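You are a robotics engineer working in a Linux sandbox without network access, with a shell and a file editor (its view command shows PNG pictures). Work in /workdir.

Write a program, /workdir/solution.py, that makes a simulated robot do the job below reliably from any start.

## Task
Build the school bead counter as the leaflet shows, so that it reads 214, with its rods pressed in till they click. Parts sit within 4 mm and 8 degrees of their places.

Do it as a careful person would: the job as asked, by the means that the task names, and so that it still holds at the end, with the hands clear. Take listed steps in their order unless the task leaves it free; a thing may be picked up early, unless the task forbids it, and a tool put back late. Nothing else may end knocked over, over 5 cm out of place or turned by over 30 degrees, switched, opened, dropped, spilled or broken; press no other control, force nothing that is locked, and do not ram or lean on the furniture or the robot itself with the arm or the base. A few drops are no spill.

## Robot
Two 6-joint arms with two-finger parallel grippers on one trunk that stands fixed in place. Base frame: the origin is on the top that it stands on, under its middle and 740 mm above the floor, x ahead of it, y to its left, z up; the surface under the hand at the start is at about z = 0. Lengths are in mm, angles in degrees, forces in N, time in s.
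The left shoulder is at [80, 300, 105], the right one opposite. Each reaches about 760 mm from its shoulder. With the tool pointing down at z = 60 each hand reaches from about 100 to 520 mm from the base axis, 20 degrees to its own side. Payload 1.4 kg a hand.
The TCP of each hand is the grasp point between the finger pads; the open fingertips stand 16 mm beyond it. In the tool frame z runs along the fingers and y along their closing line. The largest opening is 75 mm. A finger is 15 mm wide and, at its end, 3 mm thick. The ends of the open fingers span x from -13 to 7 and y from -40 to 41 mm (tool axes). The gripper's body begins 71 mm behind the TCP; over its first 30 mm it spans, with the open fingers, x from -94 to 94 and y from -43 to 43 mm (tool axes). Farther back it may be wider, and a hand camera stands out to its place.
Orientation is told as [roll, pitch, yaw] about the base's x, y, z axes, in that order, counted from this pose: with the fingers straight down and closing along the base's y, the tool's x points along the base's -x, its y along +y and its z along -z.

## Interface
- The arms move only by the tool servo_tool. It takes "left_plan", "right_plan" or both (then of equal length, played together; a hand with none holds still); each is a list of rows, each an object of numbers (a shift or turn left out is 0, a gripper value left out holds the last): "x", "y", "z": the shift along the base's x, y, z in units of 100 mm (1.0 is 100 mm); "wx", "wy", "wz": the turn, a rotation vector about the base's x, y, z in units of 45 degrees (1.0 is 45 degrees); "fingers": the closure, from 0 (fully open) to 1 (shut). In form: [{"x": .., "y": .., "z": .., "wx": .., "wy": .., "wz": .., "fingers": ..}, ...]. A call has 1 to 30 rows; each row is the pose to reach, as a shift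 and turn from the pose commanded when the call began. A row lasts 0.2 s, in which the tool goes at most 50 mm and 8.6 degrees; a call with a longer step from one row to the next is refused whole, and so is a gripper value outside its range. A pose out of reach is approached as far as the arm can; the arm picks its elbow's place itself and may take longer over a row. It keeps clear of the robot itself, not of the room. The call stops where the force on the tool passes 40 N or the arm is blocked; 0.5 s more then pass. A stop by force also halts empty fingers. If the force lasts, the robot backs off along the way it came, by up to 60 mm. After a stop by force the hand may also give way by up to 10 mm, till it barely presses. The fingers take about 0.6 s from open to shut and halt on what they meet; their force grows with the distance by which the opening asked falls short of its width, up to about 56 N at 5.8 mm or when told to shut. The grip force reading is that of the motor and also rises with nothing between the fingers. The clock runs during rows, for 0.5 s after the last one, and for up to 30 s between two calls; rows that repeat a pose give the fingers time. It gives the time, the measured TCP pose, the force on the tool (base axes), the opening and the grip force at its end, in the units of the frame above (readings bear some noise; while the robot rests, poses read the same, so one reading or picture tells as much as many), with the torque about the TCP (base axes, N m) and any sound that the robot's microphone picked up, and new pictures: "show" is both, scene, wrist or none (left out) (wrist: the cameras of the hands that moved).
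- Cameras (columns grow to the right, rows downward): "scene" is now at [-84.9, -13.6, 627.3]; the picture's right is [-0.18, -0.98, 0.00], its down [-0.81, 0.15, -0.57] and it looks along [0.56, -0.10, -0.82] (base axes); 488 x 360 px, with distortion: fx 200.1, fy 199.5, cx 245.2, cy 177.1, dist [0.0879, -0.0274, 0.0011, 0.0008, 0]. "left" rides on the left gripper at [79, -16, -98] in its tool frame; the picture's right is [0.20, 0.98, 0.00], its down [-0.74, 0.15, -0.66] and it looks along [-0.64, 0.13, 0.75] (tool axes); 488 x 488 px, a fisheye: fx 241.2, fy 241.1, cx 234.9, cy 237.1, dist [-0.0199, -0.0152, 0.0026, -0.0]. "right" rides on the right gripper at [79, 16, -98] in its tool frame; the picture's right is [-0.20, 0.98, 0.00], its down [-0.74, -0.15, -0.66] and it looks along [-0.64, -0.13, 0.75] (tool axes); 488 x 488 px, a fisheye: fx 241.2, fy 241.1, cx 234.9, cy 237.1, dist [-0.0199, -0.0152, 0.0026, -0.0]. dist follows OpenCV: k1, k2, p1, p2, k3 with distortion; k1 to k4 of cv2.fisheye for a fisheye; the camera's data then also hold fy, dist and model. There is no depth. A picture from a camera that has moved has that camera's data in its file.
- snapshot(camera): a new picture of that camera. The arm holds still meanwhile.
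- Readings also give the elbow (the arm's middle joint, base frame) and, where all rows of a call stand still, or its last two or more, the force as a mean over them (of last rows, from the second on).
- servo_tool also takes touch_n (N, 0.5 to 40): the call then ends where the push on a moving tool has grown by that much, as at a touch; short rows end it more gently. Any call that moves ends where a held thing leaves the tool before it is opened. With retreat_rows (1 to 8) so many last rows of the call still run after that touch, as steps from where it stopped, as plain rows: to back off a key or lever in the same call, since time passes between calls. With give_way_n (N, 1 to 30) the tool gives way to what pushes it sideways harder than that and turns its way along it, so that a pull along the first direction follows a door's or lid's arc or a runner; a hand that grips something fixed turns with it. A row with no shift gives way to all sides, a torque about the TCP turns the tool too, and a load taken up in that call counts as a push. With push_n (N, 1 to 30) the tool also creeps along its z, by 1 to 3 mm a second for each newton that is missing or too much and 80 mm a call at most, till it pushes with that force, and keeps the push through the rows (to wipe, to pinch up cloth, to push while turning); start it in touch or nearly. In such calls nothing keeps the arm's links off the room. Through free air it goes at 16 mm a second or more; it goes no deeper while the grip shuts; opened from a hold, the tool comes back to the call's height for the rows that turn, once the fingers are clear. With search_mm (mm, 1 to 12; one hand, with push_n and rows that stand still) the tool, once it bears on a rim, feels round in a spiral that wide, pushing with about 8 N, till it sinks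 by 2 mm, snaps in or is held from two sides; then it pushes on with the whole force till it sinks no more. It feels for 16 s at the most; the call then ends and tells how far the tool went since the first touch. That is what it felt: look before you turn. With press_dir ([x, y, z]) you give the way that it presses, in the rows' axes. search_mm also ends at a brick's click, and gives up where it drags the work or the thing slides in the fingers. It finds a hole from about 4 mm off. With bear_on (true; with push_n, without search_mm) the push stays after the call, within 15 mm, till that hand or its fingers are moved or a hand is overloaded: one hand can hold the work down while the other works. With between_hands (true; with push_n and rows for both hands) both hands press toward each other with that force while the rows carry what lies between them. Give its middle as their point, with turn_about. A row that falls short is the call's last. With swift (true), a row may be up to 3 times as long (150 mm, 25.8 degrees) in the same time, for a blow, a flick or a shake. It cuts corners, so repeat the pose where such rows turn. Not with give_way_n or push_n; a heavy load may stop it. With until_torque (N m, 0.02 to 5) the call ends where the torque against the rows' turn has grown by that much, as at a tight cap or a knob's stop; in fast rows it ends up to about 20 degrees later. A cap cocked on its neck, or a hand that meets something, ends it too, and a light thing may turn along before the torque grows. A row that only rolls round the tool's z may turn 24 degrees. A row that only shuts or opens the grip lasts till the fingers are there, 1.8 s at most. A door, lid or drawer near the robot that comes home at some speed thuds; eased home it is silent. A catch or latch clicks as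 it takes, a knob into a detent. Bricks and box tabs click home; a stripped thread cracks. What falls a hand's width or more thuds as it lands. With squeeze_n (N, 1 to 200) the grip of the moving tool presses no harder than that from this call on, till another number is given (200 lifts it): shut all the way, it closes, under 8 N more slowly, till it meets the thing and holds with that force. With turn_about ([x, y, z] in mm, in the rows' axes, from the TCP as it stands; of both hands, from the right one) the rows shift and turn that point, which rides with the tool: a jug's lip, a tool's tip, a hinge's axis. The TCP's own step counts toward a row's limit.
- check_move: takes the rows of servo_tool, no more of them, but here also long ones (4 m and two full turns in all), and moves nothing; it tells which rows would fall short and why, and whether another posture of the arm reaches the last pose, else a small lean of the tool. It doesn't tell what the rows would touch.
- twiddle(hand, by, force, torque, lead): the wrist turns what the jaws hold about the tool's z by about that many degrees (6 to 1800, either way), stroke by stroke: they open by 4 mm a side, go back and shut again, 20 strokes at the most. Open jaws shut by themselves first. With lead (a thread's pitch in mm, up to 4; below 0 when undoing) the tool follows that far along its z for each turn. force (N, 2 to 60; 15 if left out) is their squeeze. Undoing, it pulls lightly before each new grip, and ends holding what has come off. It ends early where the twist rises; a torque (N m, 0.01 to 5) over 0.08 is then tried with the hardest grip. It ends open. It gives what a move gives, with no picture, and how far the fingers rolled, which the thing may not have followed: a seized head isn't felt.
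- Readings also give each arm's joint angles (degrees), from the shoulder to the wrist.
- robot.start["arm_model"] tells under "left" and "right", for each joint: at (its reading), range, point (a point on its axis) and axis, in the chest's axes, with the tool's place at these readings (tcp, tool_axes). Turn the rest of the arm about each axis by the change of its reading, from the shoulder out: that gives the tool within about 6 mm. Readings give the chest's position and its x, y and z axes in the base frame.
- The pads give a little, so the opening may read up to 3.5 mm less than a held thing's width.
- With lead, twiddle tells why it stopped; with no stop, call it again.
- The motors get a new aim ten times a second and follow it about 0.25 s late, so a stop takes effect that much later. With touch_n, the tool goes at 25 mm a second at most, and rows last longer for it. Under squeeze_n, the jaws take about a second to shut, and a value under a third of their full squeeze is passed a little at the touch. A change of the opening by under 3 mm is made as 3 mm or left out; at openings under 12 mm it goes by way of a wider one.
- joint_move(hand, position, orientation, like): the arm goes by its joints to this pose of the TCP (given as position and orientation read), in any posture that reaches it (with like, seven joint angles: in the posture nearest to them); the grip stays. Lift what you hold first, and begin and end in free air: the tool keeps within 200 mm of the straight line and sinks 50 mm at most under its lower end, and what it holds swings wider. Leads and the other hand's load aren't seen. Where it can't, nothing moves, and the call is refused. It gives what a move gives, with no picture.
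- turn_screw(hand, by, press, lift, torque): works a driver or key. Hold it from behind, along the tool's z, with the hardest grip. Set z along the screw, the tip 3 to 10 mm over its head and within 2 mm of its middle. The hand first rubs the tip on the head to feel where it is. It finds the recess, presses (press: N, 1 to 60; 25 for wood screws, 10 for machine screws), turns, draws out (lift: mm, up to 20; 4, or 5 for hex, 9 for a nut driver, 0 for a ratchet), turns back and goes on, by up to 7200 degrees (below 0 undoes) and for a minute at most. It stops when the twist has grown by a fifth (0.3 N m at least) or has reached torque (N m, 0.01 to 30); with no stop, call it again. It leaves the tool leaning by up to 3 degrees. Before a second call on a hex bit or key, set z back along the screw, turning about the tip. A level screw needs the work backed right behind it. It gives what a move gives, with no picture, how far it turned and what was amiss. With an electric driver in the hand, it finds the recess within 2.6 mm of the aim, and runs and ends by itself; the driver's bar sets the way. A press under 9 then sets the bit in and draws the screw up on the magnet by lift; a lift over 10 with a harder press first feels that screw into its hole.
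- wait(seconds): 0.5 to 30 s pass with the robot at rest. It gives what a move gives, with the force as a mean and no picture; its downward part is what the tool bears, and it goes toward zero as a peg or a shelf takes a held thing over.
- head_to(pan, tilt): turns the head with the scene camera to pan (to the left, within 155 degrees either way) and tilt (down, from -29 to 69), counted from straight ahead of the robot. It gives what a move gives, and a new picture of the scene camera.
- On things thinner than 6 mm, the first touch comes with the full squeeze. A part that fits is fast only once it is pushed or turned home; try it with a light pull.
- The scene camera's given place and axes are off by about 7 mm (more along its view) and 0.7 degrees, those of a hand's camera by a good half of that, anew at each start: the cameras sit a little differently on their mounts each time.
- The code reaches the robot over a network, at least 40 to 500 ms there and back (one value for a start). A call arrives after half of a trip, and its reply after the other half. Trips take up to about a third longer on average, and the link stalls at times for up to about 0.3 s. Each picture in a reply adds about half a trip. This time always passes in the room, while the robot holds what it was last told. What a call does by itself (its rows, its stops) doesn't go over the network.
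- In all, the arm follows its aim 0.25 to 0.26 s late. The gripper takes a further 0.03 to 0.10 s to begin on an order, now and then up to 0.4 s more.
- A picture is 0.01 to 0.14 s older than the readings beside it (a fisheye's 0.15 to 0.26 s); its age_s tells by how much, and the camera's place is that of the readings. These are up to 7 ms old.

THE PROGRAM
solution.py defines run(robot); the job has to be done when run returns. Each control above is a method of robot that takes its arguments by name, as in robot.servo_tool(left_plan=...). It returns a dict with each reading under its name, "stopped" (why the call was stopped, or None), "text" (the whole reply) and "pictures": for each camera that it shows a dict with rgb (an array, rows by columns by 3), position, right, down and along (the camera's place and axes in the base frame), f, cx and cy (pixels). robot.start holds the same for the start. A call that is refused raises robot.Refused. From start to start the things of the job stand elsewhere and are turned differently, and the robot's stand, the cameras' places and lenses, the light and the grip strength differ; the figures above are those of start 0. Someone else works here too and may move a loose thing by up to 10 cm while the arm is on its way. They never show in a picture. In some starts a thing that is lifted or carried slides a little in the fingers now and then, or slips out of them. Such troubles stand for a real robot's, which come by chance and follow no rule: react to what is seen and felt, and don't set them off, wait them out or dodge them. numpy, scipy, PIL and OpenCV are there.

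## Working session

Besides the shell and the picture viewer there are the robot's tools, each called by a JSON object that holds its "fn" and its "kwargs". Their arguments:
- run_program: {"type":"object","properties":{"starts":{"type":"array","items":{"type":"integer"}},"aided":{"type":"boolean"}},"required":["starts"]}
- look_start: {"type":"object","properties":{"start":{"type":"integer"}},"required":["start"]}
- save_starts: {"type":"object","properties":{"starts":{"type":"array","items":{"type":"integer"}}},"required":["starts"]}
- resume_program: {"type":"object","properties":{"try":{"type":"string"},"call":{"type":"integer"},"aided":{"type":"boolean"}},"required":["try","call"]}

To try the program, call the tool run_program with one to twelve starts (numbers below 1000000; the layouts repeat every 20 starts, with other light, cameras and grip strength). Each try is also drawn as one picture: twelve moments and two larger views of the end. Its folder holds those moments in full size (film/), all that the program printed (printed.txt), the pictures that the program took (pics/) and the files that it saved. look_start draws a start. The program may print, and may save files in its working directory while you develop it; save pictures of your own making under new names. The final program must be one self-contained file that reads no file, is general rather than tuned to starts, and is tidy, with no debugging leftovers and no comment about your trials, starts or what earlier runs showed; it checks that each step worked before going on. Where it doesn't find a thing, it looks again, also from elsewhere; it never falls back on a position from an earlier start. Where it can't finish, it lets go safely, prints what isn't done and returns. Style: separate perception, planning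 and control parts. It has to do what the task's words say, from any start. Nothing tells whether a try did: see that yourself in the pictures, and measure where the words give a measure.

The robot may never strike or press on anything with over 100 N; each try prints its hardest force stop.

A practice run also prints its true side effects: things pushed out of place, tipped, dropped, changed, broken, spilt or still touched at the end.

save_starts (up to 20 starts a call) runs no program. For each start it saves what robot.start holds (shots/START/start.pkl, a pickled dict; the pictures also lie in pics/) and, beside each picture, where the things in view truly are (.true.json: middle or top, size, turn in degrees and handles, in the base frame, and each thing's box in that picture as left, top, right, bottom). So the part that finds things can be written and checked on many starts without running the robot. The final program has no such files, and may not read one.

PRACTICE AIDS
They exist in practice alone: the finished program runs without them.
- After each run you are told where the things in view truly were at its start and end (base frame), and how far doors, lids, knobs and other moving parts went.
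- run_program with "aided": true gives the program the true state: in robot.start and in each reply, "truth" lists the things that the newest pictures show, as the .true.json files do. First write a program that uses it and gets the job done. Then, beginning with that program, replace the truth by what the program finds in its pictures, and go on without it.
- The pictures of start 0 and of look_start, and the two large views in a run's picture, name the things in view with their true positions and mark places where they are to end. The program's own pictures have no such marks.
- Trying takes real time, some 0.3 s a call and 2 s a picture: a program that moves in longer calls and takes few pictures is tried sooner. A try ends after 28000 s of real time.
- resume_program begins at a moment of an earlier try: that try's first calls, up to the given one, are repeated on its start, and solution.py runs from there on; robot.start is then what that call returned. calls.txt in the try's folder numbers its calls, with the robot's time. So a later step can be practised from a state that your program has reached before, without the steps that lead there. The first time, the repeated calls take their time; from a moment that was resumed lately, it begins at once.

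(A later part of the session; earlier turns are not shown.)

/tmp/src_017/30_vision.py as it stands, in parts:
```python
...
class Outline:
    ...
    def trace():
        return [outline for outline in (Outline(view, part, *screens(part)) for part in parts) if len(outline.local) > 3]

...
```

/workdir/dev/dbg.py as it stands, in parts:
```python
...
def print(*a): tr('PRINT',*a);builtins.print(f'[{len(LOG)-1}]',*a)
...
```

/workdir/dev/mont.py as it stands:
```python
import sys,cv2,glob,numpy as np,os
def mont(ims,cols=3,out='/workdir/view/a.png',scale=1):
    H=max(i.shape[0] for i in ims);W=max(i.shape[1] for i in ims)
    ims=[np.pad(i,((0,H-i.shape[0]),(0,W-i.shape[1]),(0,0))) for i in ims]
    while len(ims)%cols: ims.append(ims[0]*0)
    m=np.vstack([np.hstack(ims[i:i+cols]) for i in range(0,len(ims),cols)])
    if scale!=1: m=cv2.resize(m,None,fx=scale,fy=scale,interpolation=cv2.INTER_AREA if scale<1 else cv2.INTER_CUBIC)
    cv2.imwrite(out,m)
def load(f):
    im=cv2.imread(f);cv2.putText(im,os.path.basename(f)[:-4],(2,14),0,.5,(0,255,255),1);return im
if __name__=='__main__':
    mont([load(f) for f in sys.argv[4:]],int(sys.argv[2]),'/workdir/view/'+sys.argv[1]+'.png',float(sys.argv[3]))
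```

```bash
cd /workdir; grep -n "RL\|overview" runs/017_start51/trace.txt | cut -c1-220 | head -30; python3 dev/mont.py a 2 0.7 runs/017_start51/o392.jpg runs/017_start51/o000.jpg
```

```text
2:[0 0s] overview [('B', [249.0, -114.0]), ('bt', [263.0, 108.0]), ('R', [179.0, 148.0]), ('R', [237.0, 61.0]), ('Y', [280.0, 236.0]), ('G', [223.0, 237.0]), ('G', [293.0, 180.0]), ('G', [293.0, 85.0]), ('G', [293.0, 39.
17:[17 42s] overview [('B', [253.0, -119.0]), ('bt', [265.0, 109.0]), ('rt', [145.0, 417.0]), ('RL', [221.0, -600.0]), ('R', [177.0, 147.0]), ('R', [238.0, 59.0]), ('Y', [277.0, 237.0]), ('G', [221.0, 238.0]), ('G', [292
39:[43 112s] look B78 rt97 H!36/rt97/r!37/r46/r46 H84/rt97/r78/r76/r61 H84/rt97/r78/r76/r61 RL!42 RL!46 | rt [ 272.6 -374.7    6.5] e[ 0.6 10.3 -8.5]
42:[47 120s] look B99 rt!30/H52/r55/r61/r49 rt95/H99/r84/r89/r82 RL57 | rt [ 279.7 -376.6    6.5] e[ 7.7  8.4 -8.5]
43:[49 123s] look B99 rt97/H99/r89/r90/r83 RL!36 RL61 | rt [ 281.2 -376.6    6.5] e[ 9.2  8.4 -8.5]
57:[73 159s] look rt95/H99/r81/r83 RL50 | rt [ 279.5 -376.8    6.5] e[ 7.5  8.2 -8.5]
58:[76 162s] look rt97/H98/r82/r91 RL!36 RL!39 | rt [ 280.2 -376.6    6.5] e[ 8.2  8.4 -8.5]
72:[100 198s] look rt96/H99/r80 RL!30 RL!46 | rt [ 279.5 -377.1    6.5] e[ 7.5  6.9 -8.5]
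73:[102 200s] look rt99/H99/r89 RL!46 RL59 | rt [ 279.5 -377.2    6.5] e[ 7.5  6.8 -8.5]
88:[136 242s] overview [('B', [251.0, -120.0]), ('bt', [263.0, 108.0]), ('rt', [279.0, -376.0]), ('RL', [212.0, -596.0]), ('R', [174.0, 147.0]), ('R', [236.0, 58.0]), ('Y', [275.0, 236.0]), ('G', [219.0, 237.0]), ('G', [
188:[327 522s] overview [('B', [251.0, -120.0]), ('bt', [264.0, 108.0]), ('rt', [279.0, -377.0]), ('RL', [211.0, -596.0]), ('G', [220.0, 238.0])]
222:[392 617s] look rt86 RL!35 RL!38 RL54 | RL [ 279.6 -602.1    9. ] e[  10.6 -214.1   -4. ]
```

View /workdir/view/a.png

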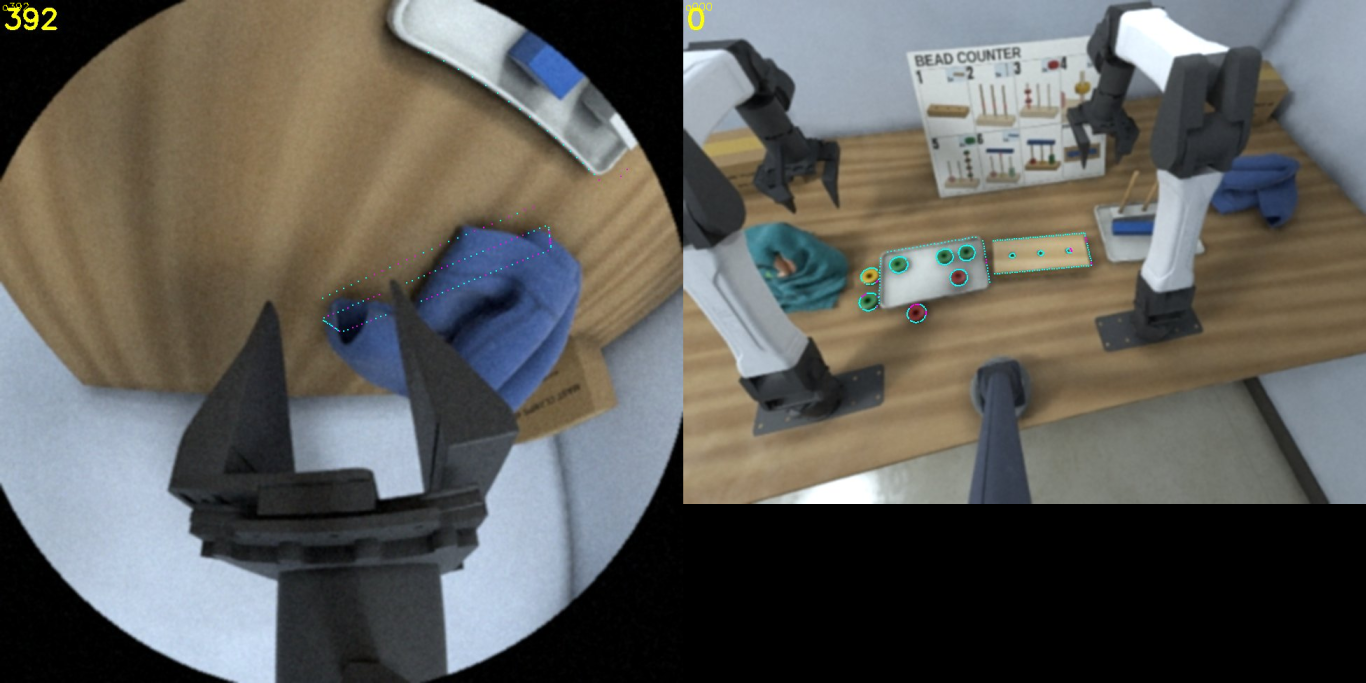

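```bash
cd /workdir; python3 - <<'E'
import re,glob,collections
import numpy as np
H=collections.Counter();low=[]
for f in sorted(glob.glob('runs/01[3457]_*/trace.txt')):
    for l in open(f):
        if ' look ' not in l: continue
        fits=l.split('|')[0].split()[3:]
        r=[x for x in fits if re.fullmatch(r'RL!?\d+',x)]
        if r:
            v=int(re.sub(r'\D','',r[-1]));H[v//5*5]+=1
            if v<72: low.append((f[5:16],l.split()[0],' '.join(r)))
print(sorted(H.items()))
d=collections.defaultdict(list)
for a,b,c in low: d[a].append(b+':'+c)
for a in d: print(a,d[a][:12])
E
grep -h overview runs/01[57]_*/trace.txt | grep -o "^\[[0-9]* \|('rt', [^)]*)\|('RL', [^)]*)" | tr '\n' ' ' | sed 's/\[0 //g' | fold -w 220 | head -20
```

```text
[(15, 1), (25, 1), (30, 10), (35, 8), (40, 1), (45, 5), (50, 13), (55, 18), (60, 7), (65, 13), (70, 4), (75, 1), (80, 9), (85, 24), (90, 93), (95, 934)]
013_start22 ['[29:RL!29 RL!34', '[65:RL58', '[67:RL67', '[97:RL!49 RL!30', '[99:RL58', '[159:RL!26 RL!35', '[163:RL!24 RL!35', '[165:RL!32 RL!35', '[172:RL!24 RL!35', '[175:RL!29 RL!36', '[186:RL!25 RL!36', '[189:RL!31 RL!37']
013_start24 ['[304:RL68']
013_start36 ['[15:RL67']
015_start28 ['[147:RL68', '[291:RL53']
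015_start33 ['[27:RL55', '[31:RL!30 RL!30', '[33:RL!30 RL!30', '[72:RL!30 RL!30']
015_start36 ['[167:RL68', '[408:RL!30 RL!30 RL!42 RL!26 RL61']
015_start49 ['[92:RL!9 RL!17', '[103:RL!12 RL!29', '[128:RL!44 RL!43', '[199:RL68', '[269:RL55', '[304:RL55']
017_start40 ['[204:RL!30 RL!30']
017_start42 ['[14:RL!30 RL!46', '[16:RL!44 RL!49', '[18:RL!30 RL!30', '[20:RL!50 RL!49', '[24:RL!30 RL!34', '[26:RL!30 RL!30', '[62:RL68', '[432:RL68']
017_start47 ['[15:RL56', '[19:RL54', '[21:RL64', '[25:RL65', '[27:RL64', '[50:RL50', '[52:RL53', '[96:RL57', '[98:RL50', '[346:RL58', '[351:RL!37 RL63', '[358:RL62']
017_start48 ['[165:RL55']
017_start51 ['[43:RL!42 RL!46', '[47:RL57', '[49:RL!36 RL61', '[73:RL50', '[76:RL!36 RL!39', '[100:RL!30 RL!46', '[102:RL!46 RL59', '[392:RL!35 RL!38 RL54']
017_start55 ['[319:RL68']
 [10  ('rt', [175.0, 436.0]) ('RL', [201.0, -343.0])  [12  ('rt', [160.0, -403.0]) ('RL', [186.0, -362.0])  [10  ('rt', [273.0, -388.0]) ('RL', [241.0, -386.0])  [12  ('rt', [108.0, -421.0]) ('RL', [195.0, -423.0])  [12 
 ('rt', [262.0, -383.0]) ('RL', [267.0, -378.0])  [14  ('rt', [273.0, -366.0]) ('RL', [268.0, -358.0])  [23  ('rt', [268.0, -429.0]) ('RL', [231.0, -405.0])  [10  ('rt', [169.0, -552.0]) ('RL', [198.0, -355.0]) [401  ('r
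t', [232.0, -346.0]) ('RL', [194.0, -382.0])  [9  ('rt', [288.0, -334.0]) ('RL', [198.0, -334.0])  [9  ('rt', [233.0, -275.0]) ('RL', [204.0, -259.0])  [12  ('rt', [158.0, -397.0]) ('RL', [186.0, -362.0]) [371  ('rt', [2
20.0, -374.0]) ('RL', [184.0, -371.0])  [10  ('rt', [228.0, -340.0]) ('RL', [210.0, -333.0]) [77  ('rt', [228.0, -340.0]) ('RL', [212.0, -334.0]) [112  ('rt', [87.0, -395.0]) ('RL', [66.0, -372.0]) [144  ('rt', [87.0, -3
95.0]) ('RL', [76.0, -380.0]) [180  ('rt', [88.0, -396.0]) ('RL', [76.0, -380.0]) [215  ('rt', [87.0, -395.0]) ('RL', [83.0, -381.0])  [13  ('rt', [222.0, -423.0]) ('RL', [190.0, -422.0]) [32  ('rt', [222.0, -425.0]) ('R
L', [190.0, -426.0]) [68  ('rt', [222.0, -425.0]) ('RL', [191.0, -426.0]) [92  ('rt', [222.0, -425.0]) ('RL', [190.0, -427.0]) [127  ('rt', [222.0, -426.0]) ('RL', [191.0, -427.0]) [163  ('rt', [222.0, -425.0]) ('RL', [1
91.0, -426.0]) [199  ('rt', [222.0, -425.0]) ('RL', [191.0, -427.0]) [222  ('rt', [222.0, -425.0]) ('RL', [191.0, -427.0])  [11  ('rt', [261.0, -379.0]) ('RL', [235.0, -377.0]) [46  ('rt', [271.0, -384.0]) ('RL', [239.0,
 -384.0]) [213  ('rt', [272.0, -383.0]) ('RL', [240.0, -384.0]) [227  ('rt', [271.0, -383.0]) ('RL', [239.0, -384.0]) [259  ('rt', [270.0, -383.0]) ('RL', [239.0, -384.0]) [364  ('rt', [271.0, -383.0]) ('RL', [239.0, -38
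3.0]) [372  ('rt', [271.0, -383.0]) ('RL', [239.0, -383.0]) [393  ('rt', [271.0, -382.0]) ('RL', [239.0, -383.0]) [415  ('rt', [270.0, -383.0]) ('RL', [239.0, -384.0]) [452  ('rt', [270.0, -383.0]) ('RL', [239.0, -383.0]
)  [11  ('rt', [165.0, -504.0]) ('RL', [284.0, -561.0]) [51  ('rt', [271.0, -294.0]) ('RL', [235.0, -296.0]) [78  ('rt', [271.0, -294.0]) ('RL', [239.0, -297.0]) [325  ('rt', [272.0, -293.0]) ('RL', [240.0, -294.0]) [369
  ('rt', [272.0, -293.0]) ('RL', [240.0, -293.0]) [384  ('rt', [272.0, -293.0]) ('RL', [240.0, -293.0]) [418  ('rt', [270.0, -294.0]) ('RL', [239.0, -294.0]) [442  ('rt', [271.0, -292.0])  [15  ('rt', [276.0, -379.0]) ('
RL', [244.0, -380.0]) [211  ('rt', [274.0, -384.0]) ('RL', [242.0, -384.0]) [249  ('rt', [273.0, -384.0]) ('RL', [241.0, -384.0]) [266  ('rt', [273.0, -384.0]) ('RL', [241.0, -384.0]) [307  ('rt', [272.0, -384.0]) ('RL',
 [241.0, -384.0]) [346  ('rt', [273.0, -384.0]) ('RL', [241.0, -383.0]) [357  ('rt', [273.0, -384.0]) ('RL', [241.0, -383.0]) [381  ('rt', [273.0, -383.0]) ('RL', [241.0, -383.0])  [14  ('rt', [266.0, -387.0]) ('RL', [24
4.0, -399.0]) [42  ('rt', [259.0, -391.0]) ('RL', [239.0, -403.0]) [78  ('rt', [258.0, -391.0]) ('RL', [239.0, -402.0]) [115  ('rt', [258.0, -391.0]) ('RL', [239.0, -403.0]) [155  ('rt', [258.0, -391.0]) ('RL', [239.0, -
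402.0]) [197  ('rt', [258.0, -390.0]) ('RL', [239.0, -402.0]) [234  ('rt', [258.0, -390.0]) ('RL', [239.0, -402.0]) [273  ('rt', [259.0, -390.0]) ('RL', [239.0, -402.0])  [12  ('rt', [50.0, -483.0]) ('RL', [286.0, -598.0
]) [334  ('rt', [257.0, -397.0]) ('RL', [278.0, -591.0]) [369  ('rt', [254.0, -401.0]) ('RL', [278.0, -591.0]) [389  ('rt', [255.0, -400.0]) ('RL', [279.0, -590.0]) [427  ('rt', [256.0, -397.0]) ('RL', [277.0, -584.0]) [
467  ('rt', [255.0, -396.0]) ('RL', [277.0, -583.0]) [502  ('rt', [256.0, -398.0]) ('RL', [278.0, -583.0]) [544  ('rt', [255.0, -398.0]) ('RL', [277.0, -582.0])  [10  ('rt', [276.0, -391.0]) ('RL', [244.0, -389.0]) [29  
('rt', [276.0, -390.0]) ('RL', [244.0, -390.0]) [277  ('rt', [276.0, -390.0]) ('RL', [243.0, -383.0]) [355  ('rt', [275.0, -390.0]) [383  ('rt', [275.0, -390.0]) [417  ('rt', [276.0, -390.0])  [12  ('rt', [105.0, -424.0]
) ('RL', [192.0, -425.0]) [32  ('rt', [219.0, -427.0]) ('RL', [187.0, -426.0]) [98  ('rt', [219.0, -428.0]) ('RL', [187.0, -427.0])  [17  ('rt', [145.0, 417.0]) ('RL', [221.0, -600.0]) [136  ('rt', [279.0, -376.0]) ('RL'
, [212.0, -596.0]) [327  ('rt', [279.0, -377.0]) ('RL', [211.0, -596.0])  [15  ('rt', [269.0, -377.0]) ('RL', [260.0, -371.0]) [137  ('rt', [269.0, -371.0]) ('RL', [263.0, -366.0]) [384  ('rt', [270.0, -370.0])  [9  ('rt
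```

```bash
cd /workdir; awk -F'[][ ]' '$2>=205 && $2<=460' runs/017_start41/trace.txt | grep -v "lookout\|chosen\|overview\|lag" | sed 's/held.*//' | cut -c1-230 | awk 'NR<=200' | grep -v "push\|entered\|grasped" | head -90
```

```text
[207 330s] look G*98 B99/r90/r99/r91/R99/R83/Y99 bt98 rt83/H99 RL98 G99 | B [ 288.5 -156.4   15. ] e[-2.5  5.6  0. ] | G [ 256.8 -206.3  191.4] e[-2.2  5.7  0.4] 
[207 330s] PRINT FAULT green bead near [ 256.8 -206.3  191.4]
[209 334s] PRINT threading a green bead: fault
[215 340s] look B83/r74/r69/r93/R99/R!0/Y53 bt99 rt99/H99 RL99 G!0 | G [ 370.3 -269.5    6.5] e[ 110.3  -58.5 -153.5] tilt 0 roll 0 lost True true ([260.0, -211.0, 160.0], 30, [142.0, 177.0])
[217 344s] look B98/r88/r96/r87/R99/R86/Y99 rt86/H99 RL94 G!0 | G [ 370.3 -269.5    6.5] e[ 110.3  -58.5 -153.5] tilt 0 roll 0 lost True true ([260.0, -211.0, 160.0], 30, [142.0, 177.0])
[219 348s] look B85/r81/r80/r76/R91/Y99 rt99/H99 RL99 G!0 G!0 G!0 G86 G95 G86 | G [379.6 -97.9   6.5] e[ 119.6  113.1 -153.5] tilt 0 roll 0 lost False true ([260.0, -211.0, 160.0], 30, [142.0, 177.0])
[220 348s] PICK green bead r [376. -97.  19.] L15 d-48 m39 o 50
[223 357s] look B99/r94/r97/R99/R94/Y91 rt99 G!0 G!0 G!0 | G [380.1 -98.    6.5] e[ 120.1  113.  -153.5] tilt 0 roll 0 lost True true ([260.0, -211.0, 160.0], 30, [142.0, 177.0])
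[223 357s] PRINT threading a green bead: the green bead isn't where it was
[229 366s] look B86/r53/r87/r91/R99/R94/Y95 rt99/H99 RL99 G!0 G!0 G!44 G!40 | G [ 370.2 -269.5    6.5] e[ 110.2  -58.5 -153.5] tilt 0 roll 0 lost True true ([260.0, -211.0, 160.0], 30, [142.0, 177.0])
[231 371s] look B97/r75/r94/r91/R99/R99/Y99 rt76/H99 RL99 G!0 | G [ 370.2 -269.5    6.5] e[ 110.2  -58.5 -153.5] tilt 0 roll 0 lost True true ([260.0, -211.0, 160.0], 30, [142.0, 177.0])
[233 375s] look B88 rt99/H99 RL99 G!41 G!39 | G [ 370.3 -269.4    6.5] e[ 110.3  -58.4 -153.5] tilt 0 roll 0 lost True true ([260.0, -211.0, 160.0], 30, [142.0, 177.0])
[235 379s] look B98/r77/r95/r97/R99/R95/Y99 bt99 rt98/H99 RL99 G!0 G99 G99 | G [ 370.2 -269.4    6.5] e[ 110.2  -58.4 -153.5] tilt 0 roll 0 lost True true ([260.0, -211.0, 160.0], 30, [142.0, 177.0])
[237 384s] look B94/r85 rt84/H98 RL92 G!0 | G [ 370.1 -269.5    6.5] e[ 110.1  -58.5 -153.5] tilt 0 roll 0 lost True true ([260.0, -211.0, 160.0], 30, [142.0, 177.0])
[239 390s] look B99/r85/r98/r96/R99/R99/Y99 rt86/H99 RL90 G!0 | G [ 370.1 -269.5    6.5] e[ 110.1  -58.5 -153.5] tilt 0 roll 0 lost True true ([260.0, -211.0, 160.0], 30, [142.0, 177.0])
[242 398s] look rt99/H99 RL98 | G [ 370.  -269.5    6.5] e[ 110.   -58.5 -153.5] tilt 0 roll 0 lost True true ([260.0, -211.0, 160.0], 30, [142.0, 177.0])
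[245 405s] look B98/r88/r92/R99/R99/Y93 bt97 G96 G99 G99 | G [ 370.  -269.5    6.5] e[ 110.   -58.5 -153.5] tilt 0 roll 0 lost True true ([260.0, -211.0, 160.0], 30, [142.0, 177.0])
[248 415s] look rt71/H99 RL99 | G [ 369.9 -269.6    6.5] e[ 109.9  -58.6 -153.5] tilt 0 roll 0 lost True true ([260.0, -211.0, 160.0], 30, [142.0, 177.0])
[251 425s] look B99/r88/r95/r88/R99/R91/Y98 bt99 G!0 G99 G99 G!0 G99 G81 G99 | G [ 450.5 -244.5    6.5] e[ 190.5  -33.5 -153.5] tilt 0 roll 0 lost False true ([260.0, -211.0, 160.0], 30, [142.0, 177.0])
[252 425s] PICK green bead r [ 446. -246.   19.] L20 d7 m50 o 50
[255 434s] look G!0 G!0 | G [ 450.5 -244.5    6.5] e[ 190.5  -33.5 -153.5] tilt 0 roll 0 lost True true ([260.0, -211.0, 160.0], 30, [142.0, 177.0])
[255 434s] PRINT threading a green bead: the green bead isn't where it was
[261 443s] look B90/r83/r86/r85/R99/Y92 rt99/H99 RL89 G!0 | G [ 370.3 -267.9    6.5] e[ 110.3  -56.9 -153.5] tilt 0 roll 0 lost True true ([260.0, -211.0, 160.0], 30, [142.0, 177.0])
[263 447s] look B93/r83/r80/r70/R99/R91/Y99 rt87/H99 RL99 G!0 | G [ 370.3 -267.9    6.5] e[ 110.3  -56.9 -153.5] tilt 0 roll 0 lost True true ([260.0, -211.0, 160.0], 30, [142.0, 177.0])
[265 451s] look B92/r85/r76/r76/Y73 rt86/H99 RL99 G!0 | G [ 370.3 -267.8    6.5] e[ 110.3  -56.8 -153.5] tilt 0 roll 0 lost True true ([260.0, -211.0, 160.0], 30, [142.0, 177.0])
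[267 455s] look B91/r82/r79/r91/R!27/Y95 bt99 rt99/H99 RL96 G!0 G!0 G77 G81 G77 | G [ 352.2 -139.4    6.5] e[  92.2   71.6 -153.5] tilt 0 roll 0 lost False true ([260.0, -211.0, 160.0], 30, [142.0, 177.0])
[268 455s] PICK green bead r [280. 130.  23.] L25 d-18 m47 o 50
[271 465s] look bt98 G99 G98 G96 | G [284.7 134.2  10.5] e[-3.3  7.2 -0.5]
[274 468s] look bt96 G99 G91 G97 | G [284.8 134.   10.5] e[-3.2  7.  -0.5]
[280 480s] look G*99 B99/r80/r96/r92/R99/R99/Y99 bt99 rt85/H99 RL99 G99 | B [ 288.4 -156.3   15. ] e[-2.6  5.7  0. ] | G [ 254.1 -205.7  195.9] e[-0.9  5.3 -0.1] 
[282 483s] look G*90 B99/r84/r96/r93/R99/R87/Y99 bt99 rt82/H99 RL99 G98 | B [ 288.5 -156.3   15. ] e[-2.5  5.7  0. ] | G [ 255.  -207.5  184.1] e[-1.   5.5  0.1] 
[283 485s] HEARD thud STOP None
[284 485s] look G*98 B99/r78/r93/r99/R99/R99/Y99 bt99 rt85/H99 RL98 G98 | B [ 288.4 -156.1   15. ] e[-2.6  5.9  0. ] | G [ 255.  -207.8  171.5] e[-2.   5.2 -0.5] 
[292 497s] look B95/r80/r98/r91/R99/R87/Y99/G64 bt99 rt76/H99 RL99 G99 | G [ 255.7 -206.3   36.5] e[-2.3  5.7 -0.5] seat [ 0.2 -0.3  0.   0.   0.   0. ]
[292 497s] == threading a green bead
[293 497s] PICK green bead r [329. 130.  23.] L20 d-13 m32 o 50
[296 506s] look bt99 G96 G98 | G [333.1 133.7  10.5] e[-2.9  6.7 -0.5]
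[298 508s] look bt96 G87 G92 | G [333.2 133.4  10.5] e[-2.8  6.4 -0.5]
[305 516s] unsettled [-0.3  0.1  2. ] 0.5 F [1.2 0.3 0.2]
[310 526s] look G*93 B92/r75/r92/r98/R99/R99/Y97/G64 bt99 rt91/H99 RL95 | B [ 288.5 -156.3   15. ] e[-2.5  5.7  0. ] | G [ 255.5 -204.5  201.1] e[-1.5  5.5  0.1] 
[312 529s] look G*93 B91/r74/r92/r90/R99/R93/Y99/G62 bt99 rt96/H99 RL95 | B [ 288.5 -156.3   15. ] e[-2.5  5.7  0. ] | G [ 253.8 -205.2  185.6] e[-2.2  5.8 -0.4] 
[314 531s] look G*95 B88/r74/r81/r94/R99/R67/Y99/G64 bt99 rt93/H99 RL95 | B [ 288.5 -156.3   15. ] e[-2.5  5.7  0. ] | G [ 254.1 -203.5  170.4] e[-1.9  5.5 -0.6] 
[321 542s] look B91/r69/r93/r90/R99/R99/Y99/G99/G!22 bt99 rt93/H99 RL98 | G [ 255.3 -206.    49.5] e[-2.7  5.  -0.5] seat [ 0.1  0.3 -0.  -0.   0.   0. ]
[323 545s] look B93/r84/r90/r99/R99/R99/Y86/G99/G!35 rt80/H99 RL99 G!0 G!0 | G [ 255.2 -205.8   49.5] e[-2.8  5.2 -0.5] seat [ 0.3  0.4  0.  -0.   0.   0. ]
[325 550s] look B96/r83/r94/r93/R99/R99/Y99/G99/G!30 bt99 rt69/H89 RL95 | G [ 255.3 -206.    49.6] e[-2.7  5.  -0.4] seat [ 0.4  0.3  0.1 -0.   0.   0. ]
[327 554s] look B93/r88/r95/r89/R99/R87/Y86/G99/G45 rt94/H99 RL99 | G [ 255.4 -205.7   49.6] e[-2.6  5.3 -0.4] seat [ 0.5  0.3  0.1 -0.   0.   0. ]
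[327 554s] == threading a green bead
[328 554s] PICK green bead r [178. 236.  19.] L25 d-3 m25 o 50
[332 565s] look bt99 G92 | G [179.1 241.    6.5] e[-3.9  9.  -0.5]
[335 568s] look bt99 G92 | G [179.3 241.1   6.5] e[-3.7  9.1 -0.5]
[343 582s] look G*95 B91/r71/r97/r85/R99/R91/Y84/G99/G!26 rt99/H99 RL99 | B [ 288.3 -156.2   15. ] e[-2.7  5.8  0. ] | G [ 257.3 -204.4  196.9] e[-0.7  8.6 -2.1] 
[345 585s] look G*98 B89/r76/r88/r54/R99/R73/Y99/G99/G!25 rt99/H99 RL99 | B [ 288.2 -156.1   15. ] e[-2.8  5.9  0. ] | G [ 252.5 -206.   185.4] e[-0.5  8.  -1.6] 
[347 587s] look G*95 B90/r73/r88/r70/R99/R73/Y95/G99/G!30 bt99 rt99/H99 RL99 | B [ 288.3 -156.4   15. ] e[-2.7  5.6  0. ] | G [ 253.6 -205.7  172.9] e[-0.4  7.3 -1.1] 
[355 599s] look B93/r76/r93/r88/R99/R99/Y90/G!28/G99 rt99/H99 RL99 | G [ 255.  -205.9   62.5] e[-3.   5.1 -0.5] seat [ 0.1  0.2  0.  -0.   0.   0. ]
[357 602s] look B92/r75/r93/r84/R99/R99/Y81/G!21/G99 rt99 | G [ 255.1 -205.7   62.5] e[-2.9  5.3 -0.5] seat [ 0.1  0.3  0.  -0.   0.   0. ]
[361 616s] look B96/r84/r83/r95/R99/R99/Y99/G!40/G99 rt93/H99 RL97 | G [ 255.1 -205.9   62.5] e[-2.9  5.1 -0.5] seat [ 0.   0.3  0.  -0.   0.   0. ]
[363 619s] look B96/r85/r90/r92/R99/R99/Y99/G!35/G99 rt88/H99 RL96 | G [ 255.4 -205.8   62.6] e[-2.6  5.2 -0.4] seat [ 0.1  0.3  0.1 -0.   0.   0. ]
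[366 624s] look B99/r83/r96/r96/R99/R99/Y99/G99/G57 rt89/H99 RL97 G!35 G!35 G!38 G!44 | G [ 255.4 -205.8   36.5] e[-2.6  6.2 -0.5] tilt 0 roll 0 lost True true ([258.0, -212.0, 37.0], 0, [30.0, 43.0])
[368 628s] look B92/r89/r92/r97/Y99/G99/G!35 rt90/H99 RL97 G!40 G!40 G54 G60 G54 | G [ 296.1 -274.1   10.5] e[ 38.1 -62.1 -26.5] tilt 0 roll 0 lost False true ([258.0, -212.0, 37.0], 0, [30.0, 43.0])
[368 628s] PRINT threading a green bead: the green bead has fallen off
[374 634s] look B98/r85/r95/r95/R99/R99/Y99/G99/G45 rt91/H99 RL93 G!0 G!20 G!35 G!11 G!9 G!35 G!7 G!0 | G [ 352.4 -139.8    6.5] e[ 94.4  72.2 -30.5] tilt 0 roll 0 lost True true ([258.0, -212.0, 37.0], 0, [30.0, 43.0])
[376 639s] look B94/r73/r89/r88/R99/R99/Y99/G99/G57 bt99 G!29 G!29 G!26 G!39 | G [ 352.4 -139.8    6.5] e[ 94.4  72.2 -30.5] tilt 0 roll 0 lost True true ([258.0, -212.0, 37.0], 0, [30.0, 43.0])
[378 643s] look B97/r89/r87/r95/R99/R99/Y99/G99/G!35 rt84/H99 RL99 G!35 G!35 G!40 G!41 | G [ 352.4 -139.8    6.5] e[ 94.4  72.2 -30.5] tilt 0 roll 0 lost True true ([258.0, -212.0, 37.0], 0, [30.0, 43.0])
[380 646s] look B99/r85/r96/r89/R99/R99/Y99/G99/G60 bt99 G52 G52 G53 G50 G53 | G [ 352.4 -139.8    6.5] e[ 94.4  72.2 -30.5] tilt 0 roll 0 lost True true ([258.0, -212.0, 37.0], 0, [30.0, 43.0])
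[382 650s] look B93/r68/r88/r87/R99/R99/Y99/G99/G57 G!43 G!4 G99 G86 G86 | G [ 286.9 -286.2   16.8] e[ 28.9 -74.2 -20.2] tilt 1 roll 0 lost False true ([258.0, -212.0, 37.0], 0, [30.0, 43.0])
[385 660s] PICK green bead r [ 287. -291.   29.] L24 d88 m23 o 50
[389 670s] look B96/r98/r95/R96/R99/Y59/G99/G!33 rt97/H98 RL98 G!0 G!0 G!0 G!0 | G [ 287.3 -285.8   16.8] e[ 29.3 -73.8 -20.2] tilt 1 roll 0 lost True true ([258.0, -212.0, 37.0], 0, [30.0, 43.0])
[389 670s] PRINT threading a green bead: the green bead isn't where it was
[396 684s] look B91/r81/r93/r92/Y77/G!26 rt98/H99 RL98 G!28 | G [ 287.3 -285.9   16.8] e[ 29.3 -73.9 -20.2] tilt 1 roll 0 lost True true ([258.0, -212.0, 37.0], 0, [30.0, 43.0])
[398 687s] look B95/r80/r90/r96/R99/R74/Y99/G99/G!40 rt84/H90 RL98 G!35 G!35 G!3 G!0 | G [ 287.3 -285.9   16.8] e[ 29.3 -73.9 -20.2] tilt 1 roll 0 lost True true ([258.0, -212.0, 37.0], 0, [30.0, 43.0])
[400 692s] look B99 rt99/H99 RL98 | G [ 287.3 -286.    16.8] e[ 29.3 -74.  -20.2] tilt 1 roll 0 lost True true ([258.0, -212.0, 37.0], 0, [30.0, 43.0])
[402 696s] look B95/r92/r86/r95/R99/R77/Y88/G!27 bt99 rt99/H99 | G [ 287.2 -286.    16.8] e[ 29.2 -74.  -20.2] tilt 1 roll 0 lost True true ([258.0, -212.0, 37.0], 0, [30.0, 43.0])
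[404 701s] look rt84/H99 RL97 | G [ 287.1 -286.    16.8] e[ 29.1 -74.  -20.2] tilt 1 roll 0 lost True true ([258.0, -212.0, 37.0], 0, [30.0, 43.0])
[406 707s] look B94/r68/r99/r91/R99/R99/Y99/G99/G!26 bt99 rt99/H99 G!39 | G [ 287.1 -286.    16.8] e[ 29.1 -74.  -20.2] tilt 1 roll 0 lost True true ([258.0, -212.0, 37.0], 0, [30.0, 43.0])
[409 715s] look rt99/H99 RL96 | G [ 287.  -286.    16.8] e[ 29.  -74.  -20.2] tilt 1 roll 0 lost True true ([258.0, -212.0, 37.0], 0, [30.0, 43.0])
[411 718s] look rt99/H99 RL99 | G [ 287.  -286.    16.8] e[ 29.  -74.  -20.2] tilt 1 roll 0 lost True true ([258.0, -212.0, 37.0], 0, [30.0, 43.0])
[414 726s] look B97/r86/r94/r91/R99/R95/Y93/G99 bt99 G99 G93 G99 | G [ 296.8 -267.2    6.5] e[ 38.8 -55.2 -30.5] tilt 0 roll 0 lost False true ([258.0, -212.0, 37.0], 0, [30.0, 43.0])
[417 733s] look B91/r84/r64/r88/R99/Y84/G99/G!32 rt99/H99 RL99 G!0 G!0 G!42 | G [ 279.2 -304.3    8.5] e[ 21.2 -92.3 -28.5] tilt 1 roll 0 lost True true ([258.0, -212.0, 37.0], 0, [30.0, 43.0])
[419 737s] look B90/r80/r83/r89/R99/R99/Y66/G99/G50 rt89/H99 RL99 G!40 | G [ 279.3 -304.3    8.5] e[ 21.3 -92.3 -28.5] tilt 1 roll 0 lost True true ([258.0, -212.0, 37.0], 0, [30.0, 43.0])
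[421 742s] look B99/R83/Y99 rt99/H99 | G [ 279.2 -304.3    8.5] e[ 21.2 -92.3 -28.5] tilt 1 roll 0 lost True true ([258.0, -212.0, 37.0], 0, [30.0, 43.0])
[423 748s] look B92/r77/r98/r91/R99/R99/Y68/G99/G55 rt98/H99 RL99 G50 G!40 G99 G99 G99 | G [ 279.2 -304.3    8.5] e[ 21.2 -92.3 -28.5] tilt 1 roll 0 lost True true ([258.0, -212.0, 37.0], 0, [30.0, 43.0])
[425 755s] look B96/r83/r93/r97/R99/R85/Y99/G99/G!26 rt83/H97 RL99 G!20 | G [ 279.2 -304.3    8.5] e[ 21.2 -92.3 -28.5] tilt 1 roll 0 lost True true ([258.0, -212.0, 37.0], 0, [30.0, 43.0])
[428 764s] look B90/r80/r94/r91/R99/R69/Y81/G!25 bt99 G!0 G!0 | G [ 279.3 -304.3    8.5] e[ 21.3 -92.3 -28.5] tilt 1 roll 0 lost True true ([258.0, -212.0, 37.0], 0, [30.0, 43.0])
[431 772s] look rt89/H99 RL99 | G [ 279.2 -304.3    8.5] e[ 21.2 -92.3 -28.5] tilt 1 roll 0 lost True true ([258.0, -212.0, 37.0], 0, [30.0, 43.0])
[433 776s] look rt94/H99 RL99 | G [ 279.2 -304.3    8.5] e[ 21.2 -92.3 -28.5] tilt 1 roll 0 lost True true ([258.0, -212.0, 37.0], 0, [30.0, 43.0])
[436 785s] look B97/r83/R99/R99 bt97 | G [ 279.2 -304.4    8.5] e[ 21.2 -92.4 -28.5] tilt 1 roll 0 lost True true ([258.0, -212.0, 37.0], 0, [30.0, 43.0])
[438 788s] look B99/r97/R99/R99 bt99 | G [ 279.2 -304.4    8.5] e[ 21.2 -92.4 -28.5] tilt 1 roll 0 lost True true ([258.0, -212.0, 37.0], 0, [30.0, 43.0])
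[440 794s] look bt99 | G [ 279.2 -304.4    8.5] e[ 21.2 -92.4 -28.5] tilt 1 roll 0 lost True true ([258.0, -212.0, 37.0], 0, [30.0, 43.0])
[442 797s] look bt99 | G [ 279.2 -304.4    8.5] e[ 21.2 -92.4 -28.5] tilt 1 roll 0 lost True true ([258.0, -212.0, 37.0], 0, [30.0, 43.0])
[446 809s] look bt99 | G [ 279.1 -304.3    8.5] e[ 21.1 -92.3 -28.5] tilt 1 roll 0 lost True true ([258.0, -212.0, 37.0], 0, [30.0, 43.0])
```

```bash
cd /workdir; grep -n "def \|^class " src/10_geometry.py | head -70; sed -n 1,30p src/10_geometry.py; awk -F'[][ ]' '$2>=36 && $2<=78' runs/017_start42/trace.txt | grep -v "lookout\|chosen\|overview\|lag" | sed 's/held.*//' | cut -c1-230
```

```text
27:def unit(v):
31:def wrap(angle):
35:def rotation(turn):
40:def turn_of(matrix):
46:def turn_between(a, b):
52:def frame(position=(0, 0, 0), axes=np.eye(3)):
61:def flat_frame(position, heading=0.0):
65:def inverse(pose):
69:def apply(pose, points):
73:def shifted(pose, shift):
77:def between(a, b, share):
83:def gap_between(a, b):
88:def bearing(v):
92:def direction(heading):
96:def attitude(heading, lean):
101:def ring(radius, z, count):
106:def motions(twists, point):
111:def shift_twists(axes):
116:def turn_twists(axes, points):
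125:class Belief:
128:    def __init__(self):
132:    def add(self, sigma):
139:    def fade(self, block, keep, sigma):
146:    def loosen(self, block, sigma, ways=None):
151:    def freeze(self, block):
155:    def save(self):
158:    def restore(self, saved):
161:    def correct(self, prior, jacobian, miss, weight):
174:class Kinematics:
184:    def __init__(self, foot):
187:    def chain(self, joints):
201:    def joints(self, pose):
217:    def margin(self, joints):
222:class Arm:
231:    def __init__(self, belief, side, foot, reading):
246:    def moved_to(self, reading):
254:    def _loads(self, joints):
262:    def _joint_errors(self, joints):
269:    def pose(self):
273:    def twists(self):
284:    def joints_for(self, pose):
289:    def reading_for(self, pose):
292:    def margin(self, pose):
298:class Body:
301:    def __init__(self, belief, pose=np.eye(4), sigma=np.zeros(6), parent=None):
307:    def place(self, pose, sigma, parent=None, pivot=(0, 0, 0)):
313:    def loosen(self, sigma):
319:    def local_pose(self):
323:    def pose(self):
326:    def position(self):
329:    def twists(self):
"""Builds the school bead counter so that it reads 214.

The program has four parts:
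  models      the arms' kinematics and errors, and the shapes of the parts;
  perception  finds the parts and fits their outlines, which also calibrates arms and cameras;
  planning    chooses grips and ways that are within reach and clear of other things;
  control     moves the hands and runs the leaflet's steps, checking each one.
Lengths are in mm, angles in degrees, forces in N; poses are 4 x 4 matrices.
"""
import contextlib
import functools
import itertools

import cv2
import numpy as np
from scipy import ndimage

# ======================================================================================
# Geometry
# ======================================================================================

EX, EY, EZ = np.eye(3)
TOOL_DOWN = np.diag([-1.0, 1.0, -1.0])
WIDEST = 75.0


def unit(v):
    return v / (np.linalg.norm(v, axis=-1, keepdims=True) + 1e-12)


[36 83s] look r*94/t99/t99 B99 G86 G94 G99 | B [190.1 -44.   15. ] e[-0.9 -5.   0. ] | r [149.1   1.  109.9] e[ 0.1 -5.  -0.1] 
[44 93s] push 0 rest [-0.8 -0.2  5.5] F [ 0.5 -0.8  2.7] w 8.8
[44 93s] entered [ 0.6  0.1 -7.5]
[44 93s] PRINT FAULT weak
[47 97s] PRINT pressing in a rod: the rod hasn't clicked
[53 105s] look B95 bt83 r!28 r!22 r91 r!52 r!39 r91 R95 Y91 G!29 G!21 G94 G96 | r [148.1   0.5  75.2] e[  0.1  -3.5 -24.8] seat [ 0.8  0.5 -9.8 -0.5  0.8  0. ]
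[56 115s] PICK rod l [147.   3. 120.] L13 d-4 m26 o 34
[60 124s] look B99/r88 bt99 R94 G95 G99 | B [189.9 -44.4  15. ] e[-1.1 -5.4  0. ]
[62 127s] look B97/r87 bt99 rt85/H74/r96 RL68 R99 G99 | B [190.5 -44.6  15. ] e[-0.5 -5.6  0. ]
[65 132s] grasped 8.8 [ 7.3  0.  43.8] [-12.6  -0.  -55.9]
[66 134s] push 17.0 rest [ -0.9  -0.2 -19.9] F [-0.8 -0.1  4.4] w 8.8
[68 137s] push 25.0 rest [ -1.1   0.2 -20.8] F [ 1.1 -0.8 12.1] w 8.8
[70 142s] push 33.0 rest [ -1.2   0.6 -21.7] F [-1.4 -1.8 18.1] w 8.8
[74 148s] PRINT pressing in a rod: the rod hasn't clicked
```

```bash
cd /workdir; grep "tilt" runs/017_start50/trace.txt | cut -c1-260 | head; echo; grep "tilt\|PICK\|PRINT" runs/017_start40/trace.txt | sed 's/look.*| r/ r/' | cut -c1-200 | awk 'NR<34'; python3 dev/mont.py a 2 0.7 $(ls runs/017_start50/o*.jpg | sed -n '13p;25p') runs/017_start40/o08[0-7].jpg
```

```text
[34 78s] look B99 bt99 rt93/H98/r78/r87 RL99 r!31 r50 r!42 r!27 r89 r89 R99 G94 G98 G92 | r [ 194.7 -318.7   -8.4] e[  6.7 -26.7 -22.4] tilt 81 roll 0 lost False true ([188.0, -292.0, 14.0], 83, [-1.0, 29.0])
[36 84s] look B97 rt93/H97/r76/r89 RL97 r!42 r75 | r [ 192.2 -319.7   -9.7] e[  4.2 -27.7 -23.7] tilt 83 roll 0 lost False true ([188.0, -292.0, 14.0], 83, [-1.0, 29.0])
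[100 193s] look B96/r92/r64 rt98/H99 RL98 r53 r!30 r!29 r!45 r95 r95 | r [ 191.3 -300.7   -2. ] e[  3.3  -8.7 -16. ] tilt 112 roll 0 lost False true ([188.0, -292.0, 14.0], 83, [-1.0, 29.0])
[102 198s] look rt99/H99 RL99 r94 | r [ 191.4 -300.7    0.1] e[  3.4  -8.7 -13.9] tilt 113 roll 0 lost False true ([188.0, -292.0, 14.0], 83, [-1.0, 29.0])

[16 42s] PICK rod r [ 259. -370.  125.] L13 d6 m22 o 34
[26 58s] PRINT FAULT rod cruise [ 240.4 -239.5  161.1]
[28 61s] PRINT pressing in a rod: fault
[34 66s]  r [ 239.9 -239.4   35. ] e[-87.1  26.6   2. ] tilt 90 roll 0 lost True true ([327.0, -266.0, 33.0], 112, [-2.0, 67.0])
[36 69s]  r [ 239.9 -239.4   35. ] e[-87.1  26.6   2. ] tilt 90 roll 0 lost True true ([327.0, -266.0, 33.0], 112, [-2.0, 67.0])
[38 73s]  r [ 239.9 -239.4   35. ] e[-87.1  26.6   2. ] tilt 90 roll 0 lost True true ([327.0, -266.0, 33.0], 112, [-2.0, 67.0])
[40 77s]  r [ 239.9 -239.4   35. ] e[-87.1  26.6   2. ] tilt 90 roll 0 lost True true ([327.0, -266.0, 33.0], 112, [-2.0, 67.0])
[42 82s]  r [ 239.9 -239.4   35. ] e[-87.1  26.6   2. ] tilt 90 roll 0 lost True true ([327.0, -266.0, 33.0], 112, [-2.0, 67.0])
[44 86s]  r [ 239.9 -239.4   35. ] e[-87.1  26.6   2. ] tilt 90 roll 0 lost True true ([327.0, -266.0, 33.0], 112, [-2.0, 67.0])
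[46 93s]  r [ 239.9 -239.4   35. ] e[-87.1  26.6   2. ] tilt 90 roll 0 lost True true ([327.0, -266.0, 33.0], 112, [-2.0, 67.0])
[48 96s]  r [ 239.9 -239.4   35. ] e[-87.1  26.6   2. ] tilt 90 roll 0 lost True true ([327.0, -266.0, 33.0], 112, [-2.0, 67.0])
[51 105s]  r [ 239.9 -239.4   35. ] e[-87.1  26.6   2. ] tilt 90 roll 0 lost True true ([327.0, -266.0, 33.0], 112, [-2.0, 67.0])
[53 108s]  r [ 239.9 -239.4   35. ] e[-87.1  26.6   2. ] tilt 90 roll 0 lost True true ([327.0, -266.0, 33.0], 112, [-2.0, 67.0])
[56 117s]  r [ 239.9 -239.4   35. ] e[-87.1  26.6   2. ] tilt 90 roll 0 lost True true ([327.0, -266.0, 33.0], 112, [-2.0, 67.0])
[58 120s]  r [ 239.9 -239.4   35. ] e[-87.1  26.6   2. ] tilt 90 roll 0 lost True true ([327.0, -266.0, 33.0], 112, [-2.0, 67.0])
[60 123s]  r [ 239.9 -239.4   35. ] e[-87.1  26.6   2. ] tilt 90 roll 0 lost True true ([327.0, -266.0, 33.0], 112, [-2.0, 67.0])
[64 135s]  r [ 239.9 -239.4   35. ] e[-87.1  26.6   2. ] tilt 90 roll 0 lost True true ([327.0, -266.0, 33.0], 112, [-2.0, 67.0])
[64 135s] PRINT pressing in a rod: the rod isn't to be found
[70 144s]  r [ 239.9 -239.4   35. ] e[-87.1  26.6   2. ] tilt 90 roll 0 lost True true ([327.0, -266.0, 33.0], 112, [-2.0, 67.0])
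[72 147s]  r [ 239.9 -239.4   35. ] e[-87.1  26.6   2. ] tilt 90 roll 0 lost True true ([327.0, -266.0, 33.0], 112, [-2.0, 67.0])
[74 150s]  r [ 239.9 -239.4   35. ] e[-87.1  26.6   2. ] tilt 90 roll 0 lost True true ([327.0, -266.0, 33.0], 112, [-2.0, 67.0])
[79 162s] PICK rod r [ 256. -367.  125.] L13 d6 m22 o 34
[88 173s] PRINT pressing in a rod: the fingers have missed the rod
[94 179s]  r [ 258.1 -368.6    9. ] e[ -1.9  56.4 -72. ] tilt 90 roll 0 lost True true ([260.0, -425.0, 81.0], 0, [6.0, 156.0])
[96 184s]  r [ 258.1 -368.6    9. ] e[ -1.9  56.4 -72. ] tilt 90 roll 0 lost True true ([260.0, -425.0, 81.0], 0, [6.0, 156.0])
[98 187s]  r [ 258.1 -368.6    9. ] e[ -1.9  56.4 -72. ] tilt 90 roll 0 lost True true ([260.0, -425.0, 81.0], 0, [6.0, 156.0])
[100 191s]  r [ 258.1 -368.6    9. ] e[ -1.9  56.4 -72. ] tilt 90 roll 0 lost True true ([260.0, -425.0, 81.0], 0, [6.0, 156.0])
[102 196s]  r [ 258.1 -368.6    9. ] e[ -1.9  56.4 -72. ] tilt 90 roll 0 lost True true ([260.0, -425.0, 81.0], 0, [6.0, 156.0])
[104 200s]  r [ 258.1 -368.6    9. ] e[ -1.9  56.4 -72. ] tilt 90 roll 0 lost True true ([260.0, -425.0, 81.0], 0, [6.0, 156.0])
[107 207s]  r [ 258.1 -368.6    9. ] e[ -1.9  56.4 -72. ] tilt 90 roll 0 lost True true ([260.0, -425.0, 81.0], 0, [6.0, 156.0])
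[109 210s]  r [ 258.1 -368.6    9. ] e[ -1.9  56.4 -72. ] tilt 90 roll 0 lost True true ([260.0, -425.0, 81.0], 0, [6.0, 156.0])
[111 214s]  r [ 258.1 -368.6    9. ] e[ -1.9  56.4 -72. ] tilt 90 roll 0 lost True true ([260.0, -425.0, 81.0], 0, [6.0, 156.0])
[113 220s]  r [ 258.1 -368.6    9. ] e[ -1.9  56.4 -72. ] tilt 90 roll 0 lost True true ([260.0, -425.0, 81.0], 0, [6.0, 156.0])
```

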